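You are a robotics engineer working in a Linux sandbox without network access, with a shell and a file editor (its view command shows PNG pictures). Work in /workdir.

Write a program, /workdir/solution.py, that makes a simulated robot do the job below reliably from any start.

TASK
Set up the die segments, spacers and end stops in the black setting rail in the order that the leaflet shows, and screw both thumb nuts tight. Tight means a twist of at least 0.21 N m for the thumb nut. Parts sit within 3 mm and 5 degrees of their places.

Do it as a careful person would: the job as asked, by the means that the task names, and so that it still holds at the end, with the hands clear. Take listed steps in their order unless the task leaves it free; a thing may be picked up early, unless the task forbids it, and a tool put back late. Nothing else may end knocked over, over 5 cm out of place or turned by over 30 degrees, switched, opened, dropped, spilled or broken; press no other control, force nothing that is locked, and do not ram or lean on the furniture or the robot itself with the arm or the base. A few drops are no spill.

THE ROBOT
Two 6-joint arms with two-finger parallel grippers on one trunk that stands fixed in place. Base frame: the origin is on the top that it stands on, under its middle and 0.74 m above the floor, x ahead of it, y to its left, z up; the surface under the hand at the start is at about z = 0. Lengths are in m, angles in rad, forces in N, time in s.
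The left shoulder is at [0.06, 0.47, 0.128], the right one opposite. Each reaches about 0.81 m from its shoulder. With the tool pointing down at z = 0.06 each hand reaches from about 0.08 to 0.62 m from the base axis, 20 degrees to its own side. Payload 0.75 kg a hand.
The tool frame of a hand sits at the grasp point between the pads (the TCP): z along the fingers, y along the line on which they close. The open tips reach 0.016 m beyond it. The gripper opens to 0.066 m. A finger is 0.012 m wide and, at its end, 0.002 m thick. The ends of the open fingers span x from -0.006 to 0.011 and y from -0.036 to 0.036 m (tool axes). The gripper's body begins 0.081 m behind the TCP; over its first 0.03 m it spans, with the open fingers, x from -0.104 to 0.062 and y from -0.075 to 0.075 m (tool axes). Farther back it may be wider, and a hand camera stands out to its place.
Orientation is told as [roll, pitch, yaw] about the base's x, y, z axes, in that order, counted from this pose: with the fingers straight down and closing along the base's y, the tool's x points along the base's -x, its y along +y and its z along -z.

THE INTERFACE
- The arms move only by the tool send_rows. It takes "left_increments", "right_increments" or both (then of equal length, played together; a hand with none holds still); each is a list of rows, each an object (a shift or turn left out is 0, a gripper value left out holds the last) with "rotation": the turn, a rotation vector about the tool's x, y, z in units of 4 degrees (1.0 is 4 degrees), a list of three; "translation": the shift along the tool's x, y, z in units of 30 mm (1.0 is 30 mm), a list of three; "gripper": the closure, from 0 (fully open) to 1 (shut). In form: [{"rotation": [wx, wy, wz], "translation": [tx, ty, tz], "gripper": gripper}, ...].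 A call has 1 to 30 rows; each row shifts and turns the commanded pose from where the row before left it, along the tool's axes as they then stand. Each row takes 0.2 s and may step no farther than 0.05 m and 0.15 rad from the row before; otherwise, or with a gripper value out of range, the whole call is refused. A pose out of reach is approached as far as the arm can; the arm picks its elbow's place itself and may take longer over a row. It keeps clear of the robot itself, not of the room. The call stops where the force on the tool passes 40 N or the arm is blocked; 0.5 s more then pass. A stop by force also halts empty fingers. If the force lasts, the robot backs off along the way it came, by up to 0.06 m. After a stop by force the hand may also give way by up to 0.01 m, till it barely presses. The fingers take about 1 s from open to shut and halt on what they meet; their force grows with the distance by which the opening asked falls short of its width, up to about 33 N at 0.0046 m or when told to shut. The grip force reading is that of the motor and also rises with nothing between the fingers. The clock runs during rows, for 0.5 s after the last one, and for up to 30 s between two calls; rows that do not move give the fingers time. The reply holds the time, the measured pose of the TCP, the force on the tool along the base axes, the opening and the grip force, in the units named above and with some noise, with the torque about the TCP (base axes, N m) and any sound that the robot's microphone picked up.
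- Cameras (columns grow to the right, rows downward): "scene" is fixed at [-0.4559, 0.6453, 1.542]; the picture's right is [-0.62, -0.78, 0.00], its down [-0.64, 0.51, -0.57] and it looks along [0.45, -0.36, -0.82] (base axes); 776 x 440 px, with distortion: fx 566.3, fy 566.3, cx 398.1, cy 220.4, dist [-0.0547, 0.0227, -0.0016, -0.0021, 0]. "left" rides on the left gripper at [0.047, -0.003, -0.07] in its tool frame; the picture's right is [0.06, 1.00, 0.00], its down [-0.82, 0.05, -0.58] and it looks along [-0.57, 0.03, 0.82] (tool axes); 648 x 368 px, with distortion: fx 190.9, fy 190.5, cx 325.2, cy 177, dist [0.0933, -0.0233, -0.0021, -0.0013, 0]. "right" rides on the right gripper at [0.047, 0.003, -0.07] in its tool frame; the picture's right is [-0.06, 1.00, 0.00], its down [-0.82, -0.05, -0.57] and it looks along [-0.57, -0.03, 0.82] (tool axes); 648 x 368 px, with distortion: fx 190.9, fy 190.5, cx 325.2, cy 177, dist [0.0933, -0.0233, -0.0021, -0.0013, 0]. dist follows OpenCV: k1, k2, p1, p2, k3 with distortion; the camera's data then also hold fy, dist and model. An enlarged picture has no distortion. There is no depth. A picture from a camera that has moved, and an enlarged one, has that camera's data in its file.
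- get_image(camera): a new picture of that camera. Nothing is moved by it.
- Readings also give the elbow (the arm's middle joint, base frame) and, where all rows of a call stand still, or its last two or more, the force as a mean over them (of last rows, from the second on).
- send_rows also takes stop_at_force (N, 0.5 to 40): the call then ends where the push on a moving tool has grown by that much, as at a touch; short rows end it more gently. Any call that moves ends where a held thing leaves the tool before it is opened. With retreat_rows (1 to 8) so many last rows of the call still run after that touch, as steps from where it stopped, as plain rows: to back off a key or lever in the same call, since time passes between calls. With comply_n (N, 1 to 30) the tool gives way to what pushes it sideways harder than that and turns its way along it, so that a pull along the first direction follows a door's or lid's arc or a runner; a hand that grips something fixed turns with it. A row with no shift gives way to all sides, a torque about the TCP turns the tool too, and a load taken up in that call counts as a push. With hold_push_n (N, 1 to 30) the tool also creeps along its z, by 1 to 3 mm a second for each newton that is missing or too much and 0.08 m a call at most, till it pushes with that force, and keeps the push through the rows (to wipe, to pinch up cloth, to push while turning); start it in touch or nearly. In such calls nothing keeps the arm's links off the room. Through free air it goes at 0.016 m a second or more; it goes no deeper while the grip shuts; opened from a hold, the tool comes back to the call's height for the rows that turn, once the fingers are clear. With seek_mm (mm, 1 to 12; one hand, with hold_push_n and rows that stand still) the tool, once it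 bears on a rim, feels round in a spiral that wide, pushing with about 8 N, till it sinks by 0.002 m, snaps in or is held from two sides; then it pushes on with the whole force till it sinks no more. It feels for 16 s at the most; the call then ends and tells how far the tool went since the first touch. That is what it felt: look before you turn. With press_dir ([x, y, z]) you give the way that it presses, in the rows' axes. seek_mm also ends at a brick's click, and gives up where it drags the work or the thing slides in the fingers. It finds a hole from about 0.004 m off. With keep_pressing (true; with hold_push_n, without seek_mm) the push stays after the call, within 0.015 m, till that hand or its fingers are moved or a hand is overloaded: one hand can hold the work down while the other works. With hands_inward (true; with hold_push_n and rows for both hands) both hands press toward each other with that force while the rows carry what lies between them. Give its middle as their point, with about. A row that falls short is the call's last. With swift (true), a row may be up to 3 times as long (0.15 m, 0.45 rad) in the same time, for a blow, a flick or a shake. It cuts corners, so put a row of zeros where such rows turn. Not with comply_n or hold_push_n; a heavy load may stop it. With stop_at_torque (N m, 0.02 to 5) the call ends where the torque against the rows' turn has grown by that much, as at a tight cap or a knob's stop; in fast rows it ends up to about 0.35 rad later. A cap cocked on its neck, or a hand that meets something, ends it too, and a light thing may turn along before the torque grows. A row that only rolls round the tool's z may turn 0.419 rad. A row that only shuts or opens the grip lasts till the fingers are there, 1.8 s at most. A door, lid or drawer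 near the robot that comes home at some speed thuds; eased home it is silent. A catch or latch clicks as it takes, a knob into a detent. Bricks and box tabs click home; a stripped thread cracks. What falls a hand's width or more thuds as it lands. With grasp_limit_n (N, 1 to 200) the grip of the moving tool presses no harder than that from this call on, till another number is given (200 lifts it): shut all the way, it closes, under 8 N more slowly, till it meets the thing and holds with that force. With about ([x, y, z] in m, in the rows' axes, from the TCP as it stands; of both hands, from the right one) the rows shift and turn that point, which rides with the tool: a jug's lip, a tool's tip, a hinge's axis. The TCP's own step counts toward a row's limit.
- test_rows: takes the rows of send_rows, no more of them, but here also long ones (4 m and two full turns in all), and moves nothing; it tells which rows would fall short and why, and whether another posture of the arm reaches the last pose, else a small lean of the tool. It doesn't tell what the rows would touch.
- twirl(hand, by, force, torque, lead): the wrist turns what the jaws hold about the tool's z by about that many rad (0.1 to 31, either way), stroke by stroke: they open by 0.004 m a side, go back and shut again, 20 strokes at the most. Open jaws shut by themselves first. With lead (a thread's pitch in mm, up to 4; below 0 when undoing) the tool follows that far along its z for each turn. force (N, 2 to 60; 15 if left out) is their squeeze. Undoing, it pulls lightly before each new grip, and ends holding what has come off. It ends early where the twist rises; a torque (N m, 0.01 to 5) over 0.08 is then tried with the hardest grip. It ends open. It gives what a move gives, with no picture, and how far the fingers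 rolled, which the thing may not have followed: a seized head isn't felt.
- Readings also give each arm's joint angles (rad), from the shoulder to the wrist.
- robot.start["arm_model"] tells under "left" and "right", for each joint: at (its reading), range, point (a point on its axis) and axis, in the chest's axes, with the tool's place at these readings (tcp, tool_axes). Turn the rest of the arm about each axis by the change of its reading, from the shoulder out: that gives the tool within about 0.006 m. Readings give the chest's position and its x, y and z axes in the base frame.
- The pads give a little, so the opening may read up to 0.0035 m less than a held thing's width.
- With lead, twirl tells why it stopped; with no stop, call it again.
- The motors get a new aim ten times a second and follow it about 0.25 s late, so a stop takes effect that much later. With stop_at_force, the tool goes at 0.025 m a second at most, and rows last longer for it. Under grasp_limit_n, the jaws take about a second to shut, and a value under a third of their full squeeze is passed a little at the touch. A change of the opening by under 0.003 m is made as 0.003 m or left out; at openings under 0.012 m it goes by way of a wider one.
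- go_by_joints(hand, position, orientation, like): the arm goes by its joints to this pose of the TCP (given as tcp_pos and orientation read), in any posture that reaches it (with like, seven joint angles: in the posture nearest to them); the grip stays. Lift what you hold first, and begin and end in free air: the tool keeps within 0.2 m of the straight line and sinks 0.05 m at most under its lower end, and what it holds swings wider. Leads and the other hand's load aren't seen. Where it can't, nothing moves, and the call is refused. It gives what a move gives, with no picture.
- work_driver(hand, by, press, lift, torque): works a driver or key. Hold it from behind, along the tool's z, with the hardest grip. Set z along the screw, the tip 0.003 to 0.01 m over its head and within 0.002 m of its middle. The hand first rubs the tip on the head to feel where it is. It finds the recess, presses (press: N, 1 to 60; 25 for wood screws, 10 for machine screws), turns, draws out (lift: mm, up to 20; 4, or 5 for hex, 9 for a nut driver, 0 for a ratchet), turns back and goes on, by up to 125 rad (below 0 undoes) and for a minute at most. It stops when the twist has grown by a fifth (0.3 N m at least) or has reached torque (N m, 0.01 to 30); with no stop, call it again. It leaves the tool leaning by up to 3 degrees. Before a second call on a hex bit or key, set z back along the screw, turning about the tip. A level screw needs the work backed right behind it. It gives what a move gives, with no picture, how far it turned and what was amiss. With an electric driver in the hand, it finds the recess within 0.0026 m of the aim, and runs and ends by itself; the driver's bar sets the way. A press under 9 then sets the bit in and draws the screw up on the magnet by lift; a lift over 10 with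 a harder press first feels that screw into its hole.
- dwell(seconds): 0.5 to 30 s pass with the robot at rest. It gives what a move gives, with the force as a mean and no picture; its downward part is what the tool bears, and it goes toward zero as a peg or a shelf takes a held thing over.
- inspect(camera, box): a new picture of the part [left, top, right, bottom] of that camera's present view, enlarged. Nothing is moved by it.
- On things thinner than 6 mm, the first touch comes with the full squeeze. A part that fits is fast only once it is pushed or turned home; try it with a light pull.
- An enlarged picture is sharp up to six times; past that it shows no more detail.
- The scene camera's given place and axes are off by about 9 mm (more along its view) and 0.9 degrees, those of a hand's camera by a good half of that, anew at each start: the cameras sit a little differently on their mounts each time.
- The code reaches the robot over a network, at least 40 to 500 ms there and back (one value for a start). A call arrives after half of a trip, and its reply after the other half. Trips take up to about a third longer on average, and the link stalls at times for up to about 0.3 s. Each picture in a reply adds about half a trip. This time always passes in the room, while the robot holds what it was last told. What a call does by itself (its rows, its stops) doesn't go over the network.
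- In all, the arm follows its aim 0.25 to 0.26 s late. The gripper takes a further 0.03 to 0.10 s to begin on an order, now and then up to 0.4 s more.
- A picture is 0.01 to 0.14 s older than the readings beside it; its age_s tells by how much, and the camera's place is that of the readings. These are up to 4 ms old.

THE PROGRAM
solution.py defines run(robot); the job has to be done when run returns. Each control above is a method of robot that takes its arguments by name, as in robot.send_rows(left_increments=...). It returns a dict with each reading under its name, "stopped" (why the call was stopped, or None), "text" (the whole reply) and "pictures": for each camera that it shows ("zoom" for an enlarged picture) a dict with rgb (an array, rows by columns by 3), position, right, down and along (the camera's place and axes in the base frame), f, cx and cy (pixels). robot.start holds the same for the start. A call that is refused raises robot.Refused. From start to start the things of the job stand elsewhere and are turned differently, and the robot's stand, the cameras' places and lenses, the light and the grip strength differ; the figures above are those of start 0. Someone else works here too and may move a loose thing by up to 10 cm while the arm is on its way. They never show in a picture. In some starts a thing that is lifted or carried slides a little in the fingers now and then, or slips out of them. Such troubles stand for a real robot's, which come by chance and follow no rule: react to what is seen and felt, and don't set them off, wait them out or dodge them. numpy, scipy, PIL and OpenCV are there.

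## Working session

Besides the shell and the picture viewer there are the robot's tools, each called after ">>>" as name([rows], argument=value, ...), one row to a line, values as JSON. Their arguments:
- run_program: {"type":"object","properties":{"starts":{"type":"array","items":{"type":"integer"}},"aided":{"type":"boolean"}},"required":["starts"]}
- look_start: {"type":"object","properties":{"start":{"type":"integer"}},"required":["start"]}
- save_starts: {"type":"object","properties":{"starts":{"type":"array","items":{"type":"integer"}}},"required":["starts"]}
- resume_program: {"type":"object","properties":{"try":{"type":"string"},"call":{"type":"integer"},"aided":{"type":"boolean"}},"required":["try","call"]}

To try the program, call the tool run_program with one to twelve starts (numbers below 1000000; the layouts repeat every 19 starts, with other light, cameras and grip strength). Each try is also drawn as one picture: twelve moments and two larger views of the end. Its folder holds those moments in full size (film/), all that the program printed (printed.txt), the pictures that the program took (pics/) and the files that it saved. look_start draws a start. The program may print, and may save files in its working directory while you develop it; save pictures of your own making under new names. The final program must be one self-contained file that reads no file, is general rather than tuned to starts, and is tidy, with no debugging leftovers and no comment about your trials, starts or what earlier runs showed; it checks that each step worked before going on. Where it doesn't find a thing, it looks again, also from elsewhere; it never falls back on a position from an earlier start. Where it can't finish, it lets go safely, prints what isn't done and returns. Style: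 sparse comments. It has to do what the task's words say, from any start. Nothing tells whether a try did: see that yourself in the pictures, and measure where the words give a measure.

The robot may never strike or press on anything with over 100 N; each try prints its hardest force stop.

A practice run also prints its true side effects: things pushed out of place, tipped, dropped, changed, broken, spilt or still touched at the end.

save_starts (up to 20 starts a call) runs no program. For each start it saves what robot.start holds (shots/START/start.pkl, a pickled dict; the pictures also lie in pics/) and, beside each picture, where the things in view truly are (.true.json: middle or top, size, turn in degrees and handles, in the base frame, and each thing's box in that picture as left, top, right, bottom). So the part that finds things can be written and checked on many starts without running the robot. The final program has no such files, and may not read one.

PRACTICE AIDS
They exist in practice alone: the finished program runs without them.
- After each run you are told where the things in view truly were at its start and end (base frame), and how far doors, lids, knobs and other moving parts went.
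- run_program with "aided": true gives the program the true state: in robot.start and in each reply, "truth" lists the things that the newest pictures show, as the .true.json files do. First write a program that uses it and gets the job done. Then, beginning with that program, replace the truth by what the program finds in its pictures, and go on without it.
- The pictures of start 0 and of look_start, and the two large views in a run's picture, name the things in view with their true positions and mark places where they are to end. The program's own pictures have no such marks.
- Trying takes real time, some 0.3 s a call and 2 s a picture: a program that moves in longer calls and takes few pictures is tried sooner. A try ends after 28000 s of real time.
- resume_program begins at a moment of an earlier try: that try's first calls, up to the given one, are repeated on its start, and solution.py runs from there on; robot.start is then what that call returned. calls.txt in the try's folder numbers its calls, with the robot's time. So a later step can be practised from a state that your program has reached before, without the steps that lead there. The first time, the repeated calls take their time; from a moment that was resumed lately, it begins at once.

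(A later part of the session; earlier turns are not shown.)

```bash
cd /workdir && cat w/src/h_plan.py w/src/i_bench.py
```

```text
# ---------------------------------------------------------------- grips and regrips

PAD_DEPTH, NUT_OFFSET, CARRY_HEIGHT, FAR, REGRIP_COST = 8.0, 2.0, 112.0, 30.0, 2.5


@lru_cache(maxsize=None)
def hand_cloud(opening):
    """Points round the hand, with more margin the farther they lie from the fingertips."""
    levels = ((16, -5, 5, 0, 2), (8, -8, 7, 1, 5), (0, -11, 8, 2, 8), (-12, -16, 11, 3, 14),
              (-25, -20, 13, 4, 21), (-40, -27, 20, 6, 34), (-58, -33, 23, 8, 36))
    points = [lattice(spread(x0, x1, 14), s * (opening / 2 + spread(y0, y1, 14)), [z])
              for z, x0, x1, y0, y1 in levels for s in (1, -1)]
    points += [lattice(spread(-42, 42, 28), spread(-80, 80, 27), [-76]), lattice([-42, 42], [-80, 80], [-125]),
               lattice([40, 68], [-25, 0, 25], [-58, -100]), lattice([-110, -75], [-40, 0, 40], [-100, -160]),
               circle(48, -185, 8), circle(48, -245, 8)]
    return np.concatenate(points)


def placed(poses, points):
    return points @ poses[..., :3, :3].swapaxes(-1, -2) + poses[..., None, :3, 3]


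def clearances(points, bodies, far=FAR):
    """Each point's distance from the bodies, if less than far."""
    flat = points.reshape(-1, 3)
    gaps, low, high = np.full(len(flat), far), flat.min(0), flat.max(0)
    for body in bodies:
        box = at(body.T, lattice(*body.shape.bounds.T))
        if (box.min(0) - far < high).all() and (box.max(0) + far > low).all():
            near = ((flat > box.min(0) - far) & (flat < box.max(0) + far)).all(1)
            gaps[near] = np.minimum(gaps[near], body.distance(flat[near]))
    return gaps.reshape(points.shape[:-1])


def way_out(tools):
    """The direction between the fingers that is nearest to straight up."""
    return unit(EZ - tools[..., :3, 1] * tools[..., 2:3, 1])


def backed_off(tools, distance):
    moved = tools.copy()
    moved[..., :3, 3] += np.asarray(distance)[..., None] * way_out(tools)
    return moved


def grip_width(shape, grips):
    """How wide a part is between the pads."""
    x, y, z = np.moveaxis(placed(np.linalg.inv(grips), shape.skin[0]), -1, 0)
    y = y * ((np.abs(x) < 5) & (np.abs(z) < 16))
    return np.round(np.ptp(y, axis=-1))


def symmetries(shape):
    return np.array([pose(R=turn(z=yaw * DEG)) for yaw in range(0, 360, 30 if shape is NUT else 180)])


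@lru_cache(maxsize=None)
def grips_for(shape):
    """Tool poses in a part's frame: closing across its sides or ends, or from its top to its foot."""
    height, rise, aside = {NUT: (9.5, 4.5, 3), SPACER: (27, 4, 5), STOP: (30, 10, 4)}.get(shape, (31, 15, 4))
    pads, period = [], 360 / len(symmetries(shape))
    for yaw, tilt in lattice(np.arange(0, period, 90), np.arange(0, 360, 10)) * DEG:
        pad = pose((aside * np.sin(tilt), 0, height + rise * np.cos(tilt)), turn(y=tilt) @ DOWN)
        pads.append(pose(R=turn(z=yaw)) @ pad @ pose(NUT_OFFSET * (shape is NUT) * EX))
    for flip, yaw in lattice([-90, 90], np.arange(0, period, 15)) * DEG if shape is not STOP else ():
        pads.append(pose(shape.middle, turn(x=flip, z=yaw)))
    return np.concatenate(symmetries(shape)[:, None] @ pads) @ pose(-PAD_DEPTH * EZ)


@lru_cache(maxsize=None)
def cramped_grips(shape):
    """Shallow, off-centre and leaning grips, each with its seat once shut, the plain grip behind it and its cost."""
    variants = []
    for x, z, lean in lattice([-20, -10, 0, 10, 20], [0, -5], [-20, -10, 0, 10, 20]):
        askew = nudge(np.eye(4), np.r_[0, 0, 0, lean * DEG * EX], 10 * EZ)
        seats = grips_for(shape) @ pose((x, 0, z))
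        for i in np.flatnonzero(shape.distance(placed(seats, 11 * EZ[None])[:, 0]) < 0):
            variants.append((seats[i] @ askew, seats[i], i, 0.004 * x ** 2 - 0.1 * z + 0.05 * abs(lean)))
    return [np.array(column) for column in zip(*variants)]


def tool_costs(arm, tools, widths, obstacles, lift=32.0):
    """The cost of each tool pose, with the fingers round something of the given width."""
    lean = np.arccos(np.clip(-tools[..., 2, 2], -1, 1))
    cost = np.where((lean < 62 * DEG) & (np.abs(tools[..., 2, 1]) < 0.8), 0.6 * lean + lean ** 2, np.inf)
    for distance in (0, lift):
        alive = np.isfinite(cost)
        if alive.any():
            cost[alive] += arm.strain(backed_off(tools[alive], distance)) / 2
    for width in np.unique(widths):
        alive = np.isfinite(cost) & (widths == width)
        if alive.any():
            points = placed(tools[alive], hand_cloud(width + 8))
            points = np.concatenate([points, points[:, :24] + 16 * way_out(tools[alive])[:, None]], 1)
            studs = placed(np.linalg.inv(tools[alive]), lattice([-STUD_X, STUD_X], [0], [STUD_TOP]))
            gap = np.c_[clearances(points, obstacles), points[..., 2], clearances(studs, [Body(HAND_BOUNDS)])].min(1)
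            cost[alive] += np.where(gap > 0.5, 4 / np.clip(gap, 0.5, 12), np.inf)
    return cost


def grip_costs(arm, shape, places, grips, obstacles, lift=32.0):
    """The cost of each grip on a part at each place; grips from top to foot are a last resort."""
    costs = tool_costs(arm, places[:, None] @ grips, grip_width(shape, grips), obstacles, lift)
    return costs + 5 * np.abs(grips[:, 2, 1]).round()


def pushes(arm, part, obstacles):
    """Tool poses and ways for pushing a part aside with the fingertips, the best first."""
    skin = at(part.T, part.shape.cloud)
    turns = lattice([-20, 0, 20], [-20, 0, 20], np.arange(0, 360, 30)) * DEG
    tools = np.array([pose(R=turn(*angles) @ DOWN) for angles in turns]) @ pose(-16 * EZ)
    options = []
    for side, aside in itertools.product(np.array(circle(1, 0, 16)), (0, 5, -5)):
        start = part.middle + aside * np.cross(EZ, side) + (((skin - part.middle) @ side).min() - 11) * side
        start[2] = max(skin[:, 2].max() - 12, 6)
        ahead = np.array([pose(gone * side) @ part.T for gone in (33, 66, 99)])
        grips = np.isfinite(grip_costs(arm, part.shape, ahead, grips_for(part.shape), obstacles)).sum(1)
        gaps = clearances(skin + np.outer([10, 25, 40], side)[:, None], obstacles)
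        gain = gaps.mean() + np.minimum(grips, 12).mean() * (gaps.min() > -8)
        costs = sum(tool_costs(arm, pose(start + gone * side) @ tools, 0, obstacles) for gone in (0, 22, 44)) / 3
        costs += 0.2 * abs(aside) - gain + max(abs(part.middle[0] + 60 * side[0]) + 40 - TABLE[1, 0], 0)
        options += [(costs[i], pose(start) @ tools[i], 44 * side) for i in np.argsort(costs)[:4]]
    return [option[1:] for option in sorted(options, key=lambda option: option[0]) if np.isfinite(option[0])]


def free_spots(arms, obstacles):
    """Some roomy spots on the table, most of them where both arms reach."""
    between = (arms[0].base + arms[1].base) / 2 * (1, 1, 0)
    spots = lattice(np.arange(-420, 421, 12.0), np.arange(between[1] + 50, 130, 12.0), [0])
    room = clearances(spots + 5 * EZ, obstacles, 75.0)
    chosen = []
    for anchor in ((0, 120), (0, 170), (60, 130), (-60, 130), (170, 150), (-170, 150), (280, 150), (-280, 150)):
        worth = np.where(room > 38, room - 0.25 * norm(spots - between - (*anchor, 0)), -np.inf)
        if np.isfinite(worth.max()):
            chosen.append(spots[worth.argmax()])
            room[norm(spots - chosen[-1]) < 40] = 0
    return chosen


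def resting_places(shape, spot):
    places = []
    for rest, yaw in itertools.product(rests(shape), np.arange(0, 360, 20) * DEG):
        if rest[2, 2] > -0.9 and not (shape is NUT and rest[2, 2] > 0.9 and yaw):
            T = pose(spot, turn(z=yaw) @ rest) @ pose(-shape.middle)
            places.append(pose(-at(T, np.concatenate(shape.corners))[:, 2].min() * EZ) @ T)
    return np.array(places)


class Route:
    """Plans how a part gets home: with one grip if it is due, or by way of spots on the table."""

    def __init__(self, arms, shape, home, obstacles, due=True):
        self.arms, self.shape, self.obstacles, self.due = arms, shape, obstacles, due
        self.grips, self.turns = grips_for(shape), symmetries(shape)
        self.homes = home @ self.turns

    def costs(self, arm, places, grips):
        return grip_costs(arm, self.shape, places, grips, self.obstacles)

    def pooled_costs(self, arm, places):
        """For each place and grip, the least cost among the grips that the part's symmetry makes alike."""
        costs = self.costs(arm, places, self.grips).reshape(len(places), len(self.turns), -1)
        return np.tile(costs.min(1), len(self.turns))

    def home_costs(self, arm, grips):
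        lean = np.arccos(np.clip(-grips[:, 2, 2], -1, 1))
        fitting = lean < 9 * DEG if self.shape is NUT else np.abs(grips[:, 1, 1]) > 0.9
        cost = grip_costs(arm, self.shape, self.homes, grips, self.obstacles, 32 if self.shape is NUT else 85)
        return np.where(fitting, cost + 2 * lean ** 2, np.inf)

    @cached_property
    def stages(self):
        """Places on the table, spot by spot, and the cost of getting home from each."""
        spots = [resting_places(self.shape, spot) for spot in free_spots(self.arms, self.obstacles)]
        if not spots:
            raise Failed("there is no room on the table")
        costs = np.hstack([np.vstack([self.pooled_costs(arm, places) for places in spots]) for arm in self.arms])
        onward = np.concatenate([self.home_costs(arm, self.grips).min(0) for arm in self.arms])
        for _ in range(3):
            remaining = REGRIP_COST + (costs + onward).min(1)
            onward = np.minimum(onward, (costs + remaining[:, None]).min(0))
        return spots, remaining, onward.reshape(2, -1)

    def pickings(self, T):
        """Arms, grips and seats for the part at T, the best first."""
        here = np.array([self.costs(arm, T[None], self.grips)[0] for arm in self.arms])
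        direct = here + [self.home_costs(arm, self.grips).min(0) for arm in self.arms]
        yield from self._ranked(direct, self.grips, self.grips, (REGRIP_COST + 3) * self.due)
        yield from self._ranked(here + self.stages[2], self.grips, self.grips)

    def cramped_pickings(self, T):
        grips, seats, plain, extra = cramped_grips(self.shape)
        here = np.array([self.costs(arm, T[None], grips)[0] for arm in self.arms])
        return self._ranked(here + extra + 0.3 * self.stages[2][:, plain], grips, seats)

    def _ranked(self, costs, grips, seats, limit=np.inf):
        for side, index in zip(*np.unravel_index(np.argsort(costs, None), costs.shape)):
            if costs[side, index] < limit:
                DEV['pick'] = (self.arms[side].side, 'cost', costs[side, index], 'grip z', grips[index][:3, 2], 'y', grips[index][:3, 1], *(['CRAMPED', at(grips[index], 11 * EZ)] if grips is not seats else []))  #D
                yield self.arms[side], grips[index], seats[index]

    def destination(self, arm):
        """Where the part in the arm's hand is best taken, and whether that is home."""
        grip = inv(arm.held.T)[None]
        direct = np.where(self.due, self.home_costs(arm, grip)[:, 0], np.inf)
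        if direct.min() > REGRIP_COST + 2:
            spots, remaining, _ = self.stages
            staged = np.vstack([self.costs(arm, places, self.turns @ grip) for places in spots])
            staged += np.minimum(remaining, 99)[:, None]
            log('  destination', direct.min(), staged.min())  #D
            if staged.min() < direct.min():
                return np.concatenate(np.concatenate(spots)[:, None] @ self.turns)[staged.argmin()], False
        if not np.isfinite(direct.min()):
            raise Failed(f"the {self.shape.name} cannot be put anywhere")
        return self.homes[direct.argmin()], True


# ---------------------------------------------------------------- keeping track of the table

def above(arm, tool):
    """A pose over the given one in which the hand and its load clear everything on the table."""
    points = hand_cloud(FULL_OPENING)
    if arm.held:
        points = np.r_[points, at(arm.held.T, arm.held.shape.cloud)]
    for _ in range(2):
        tool = arm.eased(pose(max(CARRY_HEIGHT - at(tool, points)[:, 2].min(), 0) * EZ) @ tool)
    return tool


class Bench:
    """What stands where, and the arms' ways round it."""

    def __init__(self, robot, wanted):
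        self.arms = left, right = Arm(robot, "left"), Arm(robot, "right")
        left.other, right.other = right, left
        self.wanted, self.fixed, self.parts, self.strangers = wanted, [], [], []

    def explore(self):
        """Calibrates both arms and finds out what is on the table."""
        left, right = self.arms
        right.swing(station(right, 340, *PARK))
        seen = {arm: calibrate(arm) for arm in self.arms}
        for arm, views in seen.items():
            for view in views:
                arm.register(view)
        views = seen[left] + seen[right]
        post = Body(POST, pose((left.cal.base @ inv(left.shoulder))[:3, 3] * (1, 1, 0)))
        self.fixed = [RAIL, *RACKS, find_leaflet(views), post, left.at_base(PEDESTAL), right.at_base(PEDESTAL)]
        self.search(views)

    def known(self, but=None):
        return [body for body in self.fixed + self.parts if body is not but]

    def obstacles(self, but=None):
        return (self.known(but) + [arm.at_base(KEEP_OUT) for arm in self.arms]
                + [Body(STRANGER, pose(middle * (1, 1, 0))) for middle, mass in self.strangers if mass > 200])

    def missing(self):
        return list(self.wanted - Counter(part.shape for part in self.parts))

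    def nearest_arm(self, part):
        return min(self.arms, key=lambda arm: norm(arm.base - part.middle))

    def rise(self, arm):
        tool = arm.tool
        top = above(arm, tool)
        height = top[2, 3] - tool[2, 3]
        if height > 8:
            arm.glide(backed_off(tool, min(height, 30)), top, pace=20)

    def park(self, arm):
        if np.abs(arm.q - arm.park).max() > 0.1:
            self.travel(arm, arm.cal.tool(arm.park), alone=False)

    def travel(self, arm, tool, alone=True):
        if alone:
            self.park(arm.other)
        self.rise(arm)
        goal, obstacles = arm.cal.joints(tool), self.obstacles() + arm.other.bodies()
        points = hand_cloud(FULL_OPENING)
        if arm.held:
            points = np.r_[points, at(arm.held.T, arm.held.shape.cloud)]

        def worth(detour):
            path = arc(arm.q, goal, 30, detour)
            gaps = clearances(placed(np.array([arm.cal.tool(q) for q in path]), points), obstacles).min(1)
            return -(np.maximum(18 - gaps, 0) ** 2).sum() - 0.1 * norm(detour) - 1e4 * (min(q[2] for q in path) < 0.4)

        detours = ((0, 0, 0), (-50, 0, 20), (-110, 0, 50), (-170, 0, 110), (70, 0, 30))
        arm.swing(goal, max(detours, key=worth))

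    def viewpoints(self, arm, point):
        """Costs, tool poses and directions from which the arm can look at a point."""
        camera = arm.cal.camera_in_tool[:3, 3]
        ray = unit((8, 0, 16) - camera)
        tools, directions = [], []
        for heading, slope, yaw in lattice(np.arange(0, 360, 30), [48, 68], np.arange(0, 360, 30)) * DEG:
            direction, R = turn(y=-slope, z=heading)[:, 0], turn(z=yaw) @ DOWN
            R = rot(unit(np.cross(direction, R @ ray)) * np.arccos(-direction @ R @ ray)) @ R
            tools.append(pose(point + 235 * direction - R @ camera, R))
            directions.append(direction)
        tools = np.array(tools)
        points = placed(tools, hand_cloud(FULL_OPENING))
        safe = (clearances(points, self.obstacles() + arm.other.bodies()) > 22).all(1) & (points[..., 2] > 105).all(1)
        cost = np.where(safe, arm.strain(tools) + np.arccos(np.clip(-tools[:, 2, 2], -1, 1)), np.inf)
        for body in self.fixed[3:]:
            cost[body.hides(point + 10 * EZ, point + 235 * np.array(directions))] += 3
        return cost, tools, np.array(directions)

    def look_round(self, point, count=3):
        """Wide and enlarged views of a point from several sides."""
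        options = {arm: self.viewpoints(arm, point) for arm in self.arms}
        arm = max(self.arms, key=lambda arm: (options[arm][0] < 2.5).sum())
        cost, tools, directions = options[arm]
        views = []
        while len(views) < 2 * count and np.isfinite(cost.min()):
            best = (cost + 0.2 * norm(rotvec(tools @ inv(arm.tool)))).argmin()
            self.travel(arm, tools[best])
            views += [arm.photo(), arm.photo(point, 55)]
            likeness = directions @ directions[best]
            cost = np.where(likeness > np.cos(22 * DEG), np.inf, cost + 4 * np.maximum(likeness - 0.6, 0))
        return views

    def survey(self):
        views = []
        for arm in self.arms:
            self.park(arm.other)
            self.park(arm)
            for place in SURVEY[::-1]:
                self.travel(arm, arm.cal.tool(station(arm, (arm.shoulder @ inv(arm.cal.base))[0, 3], *place)))
                views.append(arm.photo())
        return views

    def vanished(self, views):
        """Forgets the parts in whose place the views show bare table, and gives them."""
        tables = [(view, paints(view.rgb, view.table)["table"]) for view in views if view.valid is not None]
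        gone = []
        for part in self.parts:
            core = part.middle + 0.5 * (at(part.T, part.shape.cloud[::4]) - part.middle)
            shares = [look_up(table, view.project(core[view.sees(core)])).sum() / len(core)
                      for view, table in tables if norm(part.middle - view.eye) < 450]
            if max(shares, default=0) > 0.6:
                gone.append(part)
                log('  vanished', part.shape.name, part.middle, shares)  #D
        self.parts = [part for part in self.parts if part not in gone]
        return gone

    def admit(self, part):
        alike = [other for other in self.parts if other.shape is part.shape]
        if len(alike) >= max(self.wanted[part.shape], 1):
            self.parts.remove(min(alike, key=lambda other: norm(other.middle - part.middle)))
        self.parts.append(part)

    def take_stock(self, views):
        """Identifies what the views show beyond the known things; notes the rest as strangers."""
        self.vanished(views)
        wide = [view for view in views if view.valid is not None]
        for least in (150, 30):
            cells, weights = find_lumps(wide, self.known(), self.arms[0].base[1] - 40)
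            self.strangers = []
            while len(cells) and (lump := densest(cells, weights))[1] > least:
                part = identify(lump[0], views, self.known(), PARTS, RESTING) if self.missing() or lump[1] > 150 else None
                left = norm(cells[:, :2] - lump[0][:2]) > (8 if part else 25)
                if part:
                    self.admit(part)
                    left &= part.distance(cells) > 12
                else:
                    self.strangers.append(lump)
                cells, weights = cells[left], weights[left]
        log('  stock', len(self.parts), 'missing', [shape.name for shape in self.missing()], 'strangers', self.strangers)  #D

    def search(self, views):
        """Takes stock, and looks more closely at strangers while a part is missing."""
        examined = []
        self.take_stock(views)
        while self.missing() and len(examined) < 5:
            fresh = [middle for middle, _ in self.strangers if all(norm(middle - old) > 15 for old in examined)]
            if not fresh:
                break
            examined.append(fresh[0])
            views = views + self.look_round(fresh[0])
            self.take_stock(views)
            for middle, _ in self.strangers:
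                if self.missing() and norm(middle - fresh[0]) < 45:
                    part = identify(middle, views, self.known(), self.missing(), LEANING)
                    if part:
                        self.admit(part)
                        self.take_stock(views)
                        break
```

```bash
cd /workdir && cat w/src/a_geom.py w/src/e_arm.py w/src/g_cal.py
```

```text
"""Sets up die segments, spacers and end stops in the setting rail and tightens the thumb nuts.

Each arm calibrates itself against the rail. The parts are found by fitting their shapes to the
hand cameras' pictures, and are regripped on the table where one grip cannot bring them home.
Lengths are in mm. The world frame is the rail's: x along it from left to right, y away from
the robot, z up from the table.
"""
import itertools
from collections import Counter
from functools import cached_property, lru_cache

import cv2
import numpy as np
from numpy.lib.stride_tricks import sliding_window_view
from scipy import ndimage, sparse
from scipy.optimize import least_squares
from scipy.spatial import ConvexHull
from scipy.spatial.transform import Rotation

EX, EY, EZ = np.eye(3)
DEG = np.pi / 180


class Failed(Exception):
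    """A step did not work out."""


# ---------------------------------------------------------------- geometry

def norm(v):
    return np.linalg.norm(v, axis=-1)


def unit(v):
    return v / (norm(v)[..., None] + 1e-12)


def rot(vector):
    return cv2.Rodrigues(np.array(vector, float))[0]


def rotvec(T):
    return Rotation.from_matrix(T[..., :3, :3]).as_rotvec()


def turn(x=0.0, y=0.0, z=0.0):
    return rot(z * EZ) @ rot(y * EY) @ rot(x * EX)


def pose(p=(0, 0, 0), R=np.eye(3)):
    T = np.eye(4)
    T[:3, :3], T[:3, 3] = R, p
    return T


def inv(T):
    return pose(-T[:3, 3] @ T[:3, :3], T[:3, :3].T)


def at(T, points):
    return np.asarray(points) @ T[:3, :3].T + T[:3, 3]


def nudge(T, step, pivot):
    """T shifted by step[:3] and turned by step[3:] about the pivot."""
    R = rot(step[3:])
    return pose(pivot + step[:3] + R @ (T[:3, 3] - pivot), R @ T[:3, :3])


def apart(A, B):
    return np.r_[A[:3, 3] - B[:3, 3], rotvec(A @ inv(B))]


def lattice(*axes):
    return np.stack(np.meshgrid(*axes, indexing="ij"), -1).reshape(-1, len(axes))


def spread(low, high, step):
    return np.linspace(low, high, max(2, int(round((high - low) / step)) + 1))


def sphere(count):
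    z = 1 - (2 * np.arange(count) + 1) / count
    angle = np.arange(count) * np.pi * (3 - np.sqrt(5))
    return np.c_[np.sqrt(1 - z * z)[:, None] * np.c_[np.cos(angle), np.sin(angle)], z]


def points_along(lines, counts):
    line = np.repeat(np.arange(len(lines)), counts)
    share = (np.arange(counts.sum()) - np.repeat(np.cumsum(counts) - counts, counts) + 0.5) / counts[line]
    ways = lines[line, 1] - lines[line, 0]
    return lines[line, 0] + share[:, None] * ways, unit(ways)
# ---------------------------------------------------------------- the arms

UPPER_ARM, FOREARM, HAND = np.array([59.55, 0, 300]), 300.0, 199.7
DOWN = np.diag([-1.0, 1, -1])
JOINT_LOW = np.array([-2.0, -1.5, 0.52, -1.5, 0.3, -2.85])
JOINT_HIGH = np.array([2.0, 1.18, 2.9, 1.5, 2.12, 2.85])
FULL_OPENING = 66.0
UPPER_LINK = Shape("upper arm").box((-30, 30), (-45, 45), (0, 300)).box((-30, 90), (-45, 45), (260, 335))
LOWER_LINK = Shape("forearm").box((-30, 30), (-40, 40), (0, 320))
PALM = Shape("palm").box((-40, 40), (-78, 78), (-125, -60)).box((-108, 35), (-35, 35), (-220, -100))
HAND_BOUNDS = Shape("hand").box((-106, 68), (-78, 78), (-220, -78)).box((0, 68), (-28, 28), (-80, -56))


def chain(q):
    """Frames of the upper arm, forearm and flange, from the shoulder."""
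    upper = pose(R=rot(q[0] * EZ) @ rot(q[1] * EY))
    lower = upper @ pose(UPPER_ARM, rot(q[2] * EY))
    wrist = lower @ pose(FOREARM * EZ, rot(q[3] * EZ) @ rot(q[4] * EY) @ rot(q[5] * EZ))
    return upper, lower, wrist @ pose(HAND * EZ)


def unchain(T):
    """Joint angles for flange poses; out of reach, the elbow comes out straight."""
    wrist = T[..., :3, 3] - HAND * T[..., :3, 2]
    upper, span = norm(UPPER_ARM), norm(wrist)
    heading, lean = np.arctan2(wrist[..., 1], wrist[..., 0]), np.arccos(wrist[..., 2] / span)
    back, ahead = np.arccos(np.clip([(upper ** 2 + span ** 2 - FOREARM ** 2) / (2 * upper * span),
                                     (FOREARM ** 2 + span ** 2 - upper ** 2) / (2 * FOREARM * span)], -1, 1))
    shoulder = lean - back - np.arctan2(UPPER_ARM[0], UPPER_ARM[2])
    M = Rotation.from_euler("ZY", np.stack([heading, lean + ahead], -1)).inv().as_matrix() @ T[..., :3, :3]
    return np.stack([heading, shoulder, lean + ahead - shoulder, np.arctan2(M[..., 1, 2], M[..., 0, 2]),
                     np.arccos(np.clip(M[..., 2, 2], -1, 1)), np.arctan2(M[..., 2, 1], -M[..., 2, 0])], -1)


def arc(start, goal, pace=40.0, detour=(0, 0, 0)):
    """Joint angles on a way round the arm's base that does not wind up the wrist."""
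    ends = []
    for q in (start, goal):
        T = pose(R=rot(-q[0] * EZ)) @ chain(q)[2]
        ends.append(np.r_[T[:3, 3], T[:3, 2], q[0], q[5]])

    def between(share):
        state = ends[0] + share * (ends[1] - ends[0])
        z = unit(state[3:6])
        x = unit(np.cross(EY, z))
        place = state[:3] + np.multiply(detour, 1 - (2 * share - 1) ** 4)
        q = unchain(pose(R=rot(state[6] * EZ)) @ pose(place, np.c_[x, np.cross(z, x), z]))
        return np.r_[q[:5], state[7]]

    knots = [chain(between(share))[2] for share in np.linspace(0, 1, 21)]
    steps = np.array([apart(b, a) for a, b in zip(knots, knots[1:])])
    rows = np.r_[0, np.maximum(norm(steps[:, :3]) / pace, norm(steps[:, 3:]) / 0.125).cumsum() + 1e-6]
    speeds = np.r_[0.4, np.ones(int(rows[-1])), 0.5, 0.15]
    shares = np.interp(speeds.cumsum() / speeds.sum(), rows / rows[-1], np.linspace(0, 1, 21))
    return [between(share) for share in shares]


def row(start, step):
    shift, spin = step.reshape(2, 3) @ start[:3, :3]
    return {"translation": (shift / 30).tolist(), "rotation": (spin / (4 * DEG)).tolist()}


class Calibration:
    """Where an arm truly is: base pose, joint offsets, wrist sag, camera mount and fingers."""

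    SLACK = np.r_[[40] * 3, 0.007, 0.007, 0.1, 0.01, 0.007, 0.007, 0.05, 0.05, 0.02,
                  [6] * 3, [0.01] * 3, 0.002, 0.002, [0.5] * 3]

    def __init__(self, base, mount):
        self.base0, self.mount0 = base, mount
        self.camera_in_tool = mount
        self.sightings = []
        self._adopt(np.zeros(len(self.SLACK)))

    def _adopt(self, x):
        self.x = x
        self.base = nudge(self.base0, x[:6], self.base0[:3, 3])
        self.mount = nudge(self.mount0, x[12:18], self.mount0[:3, 3])

    def rebase(self, base):
        self.base0 = base
        self._adopt(self.x)

    def _bend(self, q):
        slope = q[1] + q[2]
        roll = np.sin(slope) * np.sin(q[3]) * np.sin(q[4])
        pitch = np.sin(slope) * np.cos(q[3]) * np.cos(q[4]) + np.cos(slope) * np.sin(q[4])
        return self.x[6:12] + (0, 0, 0, self.x[18] * roll, self.x[19] * pitch, 0)

    def _stretch(self, upper, lower):
        return pose(self.x[20] * upper[:3, 2] + self.x[21] * lower[:3, 2] + self.x[22] * upper[:3, 1])

    def flange(self, q):
        upper, lower, flange = chain(q + self._bend(q))
        return self.base @ self._stretch(upper, lower) @ flange

    def camera(self, q):
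        return self.flange(q) @ self.mount

    def tool(self, q):
        return self.camera(q) @ inv(self.camera_in_tool)

    def joints(self, tool):
        flange = inv(self.base) @ tool @ self.camera_in_tool @ inv(self.mount)
        q = unchain(inv(self._stretch(*chain(unchain(flange))[:2])) @ flange)
        return q - self._bend(q - self.x[6:12])

    def add(self, view, fit):
        floor = np.diag([0.25 ** 2] * 3 + [0.001 ** 2] * 3)
        covariance = np.linalg.inv(fit.information + 1e-6 * np.eye(6)) + floor
        self.sightings.append((view.q, inv(fit.T) @ view.T, np.linalg.cholesky(np.linalg.inv(covariance)).T))

    def solve(self):
        qs, seen, weights = map(np.array, zip(*self.sightings))

        def misses(scaled):
            self._adopt(scaled * self.SLACK)
            cameras = np.array([self.camera(q) for q in qs])
            turns = rotvec(cameras[:, :3, :3] @ seen[:, :3, :3].transpose(0, 2, 1))
            errors = (weights @ np.c_[cameras[:, :3, 3] - seen[:, :3, 3], turns][..., None])[..., 0]
            return np.r_[(errors / (1 + (errors ** 2).sum(1, keepdims=True) / 25) ** 0.25).ravel(), scaled]

        best = least_squares(misses, self.x / self.SLACK, method="lm", ftol=1e-4).x
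        return norm(misses(best)[:-len(best)].reshape(-1, 6))


class Friction:
    """Learns by how much each joint's command has to lead it, either way."""

    def __init__(self):
        self.trim = np.zeros((6, 2))
        self.doubt = np.tile(np.diag([0.004 ** 2, 0.003 ** 2]), (6, 1, 1))

    def lead(self, q, way):
        load = max(5.1 * np.sin(q[1] + 0.2) + 3.5 * np.sin(q[1] + q[2]), 0)
        middle = np.array([0, 0.002 - 0.0018 * load, 0, 0, 0, 0]) + self.trim[:, 0]
        half = np.array([0.0025, 0.006 + 0.0018 * load, 0.01, 0.004, 0.004, 0.003]) + self.trim[:, 1]
        return middle + way * np.maximum(half, 0.001)

    def forget(self, middle, half=0.0):
        self.doubt = self.doubt + np.diag([middle ** 2, half ** 2])

    def learn(self, way, shortfall):
        for j in np.flatnonzero(np.abs(way) > 0.9):
            terms = np.array([1, way[j]])
            gain = self.doubt[j] @ terms / (terms @ self.doubt[j] @ terms + 0.0025 ** 2)
            self.trim[j] = np.clip(self.trim[j] + gain * shortfall[j], (-0.035, -0.012), (0.035, 0.015))
            self.doubt[j] -= np.outer(gain, terms @ self.doubt[j])


class Arm:
    def __init__(self, robot, side):
        self.robot, self.side = robot, side
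        self.sign = 1 if side == "left" else -1
        start = robot.start
        self.shoulder = pose(1000 * np.add(start["chest position"], start["arm_model"][side]["point"][1]))
        self.other = self.park = self.held = None
        self.friction = Friction()
        self.note(start)
        self.command = self.read
        view = View(start["pictures"][side])
        self.lens = start["pictures"][side]
        self.table = view.warm_colour(lattice(spread(100, 450, 10), spread(-500, 500, 10), [0]))
        self.cal = Calibration(self.shoulder, inv(self.read) @ view.read)

    def note(self, reply):
        side = self.side
        if side + "_tcp_pos" in reply:
            self.read = pose(1000 * np.array(reply[side + "_tcp_pos"]), turn(*reply[side + "_orientation"]) @ DOWN)
            self.q = unchain(inv(self.shoulder) @ self.read)
            self.opening = 1000 * reply[side + "_gripper_width"]
            self.force = np.array(reply[side + "_wrist_force"])  #D
            self.twist = -self.read[:3, 2] @ reply[side + "_moment"]

    def call(self, control, **arguments):
        try:
            reply = getattr(self.robot, control)(**arguments)
        except self.robot.Refused as refusal:
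            self.command = self.read
            raise Failed(f"{control} was refused: {refusal}") from None
        self.note(reply)
        self.other.note(reply)
        log_call(self, control, arguments, reply)  #D
        return reply

    @property
    def tool(self):
        return self.cal.tool(self.q)

    @property
    def base(self):
        return self.cal.base[:3, 3]

    def at_base(self, shape):
        return Body(shape, pose(self.base * (1, 1, 0)))

    def strain(self, tools):
        """How awkward the tool poses are for the arm; infinite where it would be at a limit."""
        cal = self.cal
        q = unchain(inv(cal.base) @ tools @ cal.camera_in_tool @ inv(cal.mount)) - cal.x[6:12]
        cost = 2.5 * np.maximum(1 - q[..., 2], 0) + 2 * np.maximum(0.6 - q[..., 4], 0) + 0.4 * np.abs(q[..., 3])
        return np.where(((q > JOINT_LOW) & (q < JOINT_HIGH)).all(-1), cost + 0.02 * q[..., 5] ** 2, np.inf)

    def eased(self, tool):
        """The tool pose, leaning outward as far as the arm needs to reach it."""
        axis = unit(np.cross(tool[:3, 3] - self.base, EZ))
        while (q := self.cal.joints(tool))[2] < 0.65 or q[4] > 2.1 and tool[2, 2] < -0.5:
            tool = nudge(tool, np.r_[np.cross(axis, EZ), 0.02 * axis * (tool[2, 2] < -0.5)], tool[:3, 3])
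        return tool

    def bodies(self):
        upper, lower, _ = chain(self.q)
        return [Body(UPPER_LINK, self.cal.base @ upper), Body(LOWER_LINK, self.cal.base @ lower),
                Body(PALM, self.tool), Body(make_fingers(round(self.opening)), self.tool, 3)]

    def send(self, rows, **options):
        """Plays rows; tells whether the torque stopped them. After a stop they count from the measured pose."""
        for i in range(0, len(rows), 30):
            reply = self.call("send_rows", **{self.side + "_increments": rows[i:i + 30]}, **options)
            stopped = reply["stopped"] or ("out of reach" if "out of reach" in reply["text"] else None)
            if stopped:
                self.command = self.read
                self.friction.trim[:, 0] = 0
                self.friction.forget(0.006)
                if "stop_at_torque" in options and "torque" in stopped:
                    return True
                raise Failed(f"the {self.side} arm: {stopped}")
        return False

    def play(self, commands, rest=0, opening=None, **options):
        """Sends the arm through these joint angles."""
        rows = []
        for q in commands:
            goal = self.shoulder @ chain(q)[2]
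            step = apart(goal, self.command)
            count = int(max(norm(step[:3]) / 48, norm(step[3:]) / 0.145)) + 1
            for _ in range(count):
                rows.append(row(self.command, step / count))
                self.command = nudge(self.command, step / count, self.command[:3, 3])
            self.command = goal
        if opening is not None:
            rows = rows or [{}]
            rows[0]["gripper"] = float(np.clip(1 - opening / FULL_OPENING, 0, 1))
        self.send(rows + [{"translation": [0, 0, 0]}] * rest, **options)

    def allows(self, tools, opening):
        """Whether the robot would let the hand through these poses, and a little nearer to its base."""
        inward = (self.base - np.array(tools)[:, :3, 3]) * (1, 1, 0)
        if norm(inward).min() > 190:
            return True
        if abs(self.opening - opening) > 3:
            self.open(opening)
        goals = [self.cal.joints(pose(5 * unit(way)) @ tool) for way, tool in zip(inward, tools)]
        path = [self.command] + [self.shoulder @ chain(q)[2] for q in arc(self.q, goals[0])[::4] + goals]
        rows = [row(start, apart(end, start)) for start, end in zip(path, path[1:])]
        return "would fall short" not in self.call("test_rows", **{self.side + "_increments": rows})["text"]

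    def open(self, opening=FULL_OPENING):
        self.play([], opening=opening)

    def shut(self, force=200):
        self.play([], 1, opening=0, grasp_limit_n=force)

    def roll(self, angle, pace=0.4, **options):
        count = int(abs(angle) / pace) + 1
        self.command = self.command @ pose(R=turn(z=angle))
        return self.send([{"rotation": [0, 0, float(angle / count / (4 * DEG))]}] * count, **options)

    def follow(self, path, rest=0, free=True, **options):
        """Moves along joint goals, leading each joint by its friction."""
        commands, last = [], self.q
        for q in path:
            way = np.clip((q - last) / 0.0015, -1, 1)
            commands.append(q + self.friction.lead(q, way))
            last = q
        travelled = min(np.abs(last - self.q).max(), 1)
        self.friction.forget(0.0007 + 0.003 * travelled, 0.0005 + 0.002 * travelled)
        self.play(commands, rest, **options)
        if free:
            self.friction.learn(way, last - self.q)

    def swing(self, goal, detour=(0, 0, 0)):
        if self.held:
            self.follow(arc(self.q, goal, 28, detour), 1)
        else:
            self.follow(arc(self.q, goal, 40, detour), 1, opening=FULL_OPENING)

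    def glide(self, *tools, pace=12.0, free=True):
        """Moves the tool in straight lines."""
        path = []
        for start, end in zip((self.tool, *tools), tools):
            step = apart(end, start)
            count = int(max(norm(step[:3]) / pace, norm(step[3:]) / 0.08)) + 1
            path += [self.cal.joints(nudge(start, step * (i + 1) / count, start[:3, 3])) for i in range(count)]
        self.follow(path, int(len(path) > 1), free)

    def settle(self, tool, point, across, height, tries=8, free=True):
        """Corrects until a point that rides with the tool is where the pose puts it; gives the miss."""
        for attempt in range(tries + 1):
            now = self.tool
            miss = at(tool, point) - at(now, point)
            log('    settle', miss, rotvec(tool @ inv(now)) / DEG, (self.cal.joints(tool) - self.q) * 1000, self.force)  #D
            near = max(norm(miss[:2]) / across, abs(miss[2]) / height) < 1 + 0.1 * attempt
            if attempt == tries or near and norm(rotvec(tool @ inv(now))) < 1.2 * DEG:
                return miss
            self.glide(tool, free=free)

    def photo(self, target=None, radius=50.0):
        """A picture of the hand's camera, enlarged round the target if there is one."""
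        if target is None:
            view = View(self.call("get_image", camera=self.side)["pictures"][self.side])
            self.table = view.table_colour(self.table)
        else:
            lens = self.lens
            local = at(inv(self.cal.camera(self.q)), target + radius * sphere(30))
            flat = np.clip(local[:, :2] / np.maximum(local[:, 2:], 10), (-1.5, -1), (1.5, 1))
            flat *= 1 + np.polyval([lens["dist"][1], lens["dist"][0], 0], (flat ** 2).sum(1))[:, None]
            uv, size = flat * lens["f"] + (lens["cx"], lens["cy"]), np.array(lens["rgb"].shape[1::-1])
            low = np.clip(uv.min(0), 0, size - 40)
            box = [int(v) for v in (*low, *np.clip(uv.max(0), low + 40, size))]
            view = View(self.call("inspect", camera=self.side, box=box)["pictures"]["zoom"])
        view.q = unchain(inv(self.shoulder) @ view.read @ inv(self.cal.mount0))
        view.table = self.table
        self.register(view)
        log_view(self, view)  #D
        return view

    def register(self, view):
        view.T = self.cal.camera(view.q)
        view.screens = [Body(make_fingers(round(self.opening)), self.cal.tool(view.q), 1.0),
                        Body(UPPER_LINK, self.cal.base @ chain(view.q)[0]), *self.other.bodies()]

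    def find_fingers(self, views):
        """Measures where the camera sits relative to the open fingers."""
        fingers = make_fingers(FULL_OPENING)
        for view in views:
            view.T, view.screens = self.cal.mount0, []
        shifts = np.array([pose(p) for p in lattice(*[spread(-16, 16, 1.6)] * 2, spread(-15, 15, 3))])
        guesses = best_poses(Body(fingers, pose(4 * EX)), shifts, views, 3.0, 3)
        fit = max((Fit(fingers, T, views, (), [10] * 3 + [0.01] * 3, (3, 1.5, 0.7, 0.4)) for T in guesses),
                  key=lambda fit: fit.support)
        self.cal.camera_in_tool = inv(fit.T) @ self.cal.mount0
        return fit.support


# ---------------------------------------------------------------- calibration

# Hand poses of the left arm, in the robot's axes: x from the rail, y, z, and roll, pitch, yaw in degrees.
SURVEY = [(-60, 70, 190, -10, -25, -10), (-10, 110, 180, -15, 10, -100), (-150, 90, 180, 0, 15, -70),
          (-130, 230, 150, 10, -20, 15), (20, 230, 190, 0, -15, 40), (-110, 330, 200, -15, 10, 50),
          (-20, 300, 140, 10, 20, -110), (50, 380, 200, 15, 10, -150), (40, 520, 180, -10, -15, -95),
          (-80, 500, 220, 0, 0, -25)]
PARK = (-40, 590, 230, 0, 0, -10)


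def station(arm, rail_x, x, y, z, roll, pitch, yaw):
    """Joint angles for a pose given for the left arm in the robot's axes, mirrored for the right."""
    s = arm.sign
    T = pose((max(rail_x + x, 170), s * y, z), turn(s * roll * DEG, pitch * DEG, s * yaw * DEG) @ DOWN)
    while (q := unchain(inv(arm.shoulder) @ T))[2] < 0.6:
        T = pose(10 * unit(arm.shoulder[:3, 3] - T[:3, 3]) * (1, 1, 0)) @ T
    return q


def finger_photo(arm):
    return arm.photo(at(arm.tool, (0, 0, 12)), 30)


def find_rail(arm):
    """Puts the arm's base roughly into the rail's frame; gives the views that it took of the fingers."""
    finger_views = []
    for x, y in ((280, 190), (220, 240), (340, 240), (260, 320)):
        arm.swing(station(arm, 0, x, y, 285, 0, 0, 0))
        finger_views.append(finger_photo(arm))
        arm.find_fingers(finger_views)
        view = arm.photo()
        view.screens = view.screens[:1]
        fit = max((fit_fixture(view, T, 0.04) for T in fixture_guesses(view)), key=lambda fit: fit.support)
        if fit.support > 0.4 and fit.count > 300:
            heading = np.arctan2(fit.T[1, 0], fit.T[0, 0])
            level = turn(z=heading)
            rail = pose((view.eye - level @ at(inv(fit.T), view.eye)) * (1, 1, 0), level)
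            arm.cal.rebase(inv(rail) @ arm.shoulder)
            arm.register(view)
            view.screens = view.screens[:1]
            arm.cal.add(view, fit_fixture(view, inv(rail) @ fit.T, 0.012))
            arm.cal.solve()
            return view, finger_views
    raise Failed("the setting rail was not found")


def calibrate(arm):
    """Looks over the arm's half of the table, refining its calibration; gives the views."""
    view, finger_views = find_rail(arm)
    views = [view]
    for number, place in enumerate(SURVEY):
        arm.swing(station(arm, (arm.shoulder @ inv(arm.cal.base))[0, 3], *place))
        views.append(arm.photo())
        views[-1].screens = views[-1].screens[:2]
        fit = fit_fixture(views[-1], np.eye(4), 0.06 if len(arm.cal.sightings) < 4 else 0.024)
        if fit.support > 0.35 and fit.count > 150:
            arm.cal.add(views[-1], fit)
            arm.cal.solve()
        if number in (2, 5):
            finger_views.append(finger_photo(arm))
    if arm.find_fingers(finger_views) < 0.4 or (arm.cal.solve() < 8).sum() < 6:
        raise Failed(f"the {arm.side} arm could not be calibrated")
    arm.park = station(arm, (arm.shoulder @ inv(arm.cal.base))[0, 3], *PARK)
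    arm.swing(arm.park)
    return views
```

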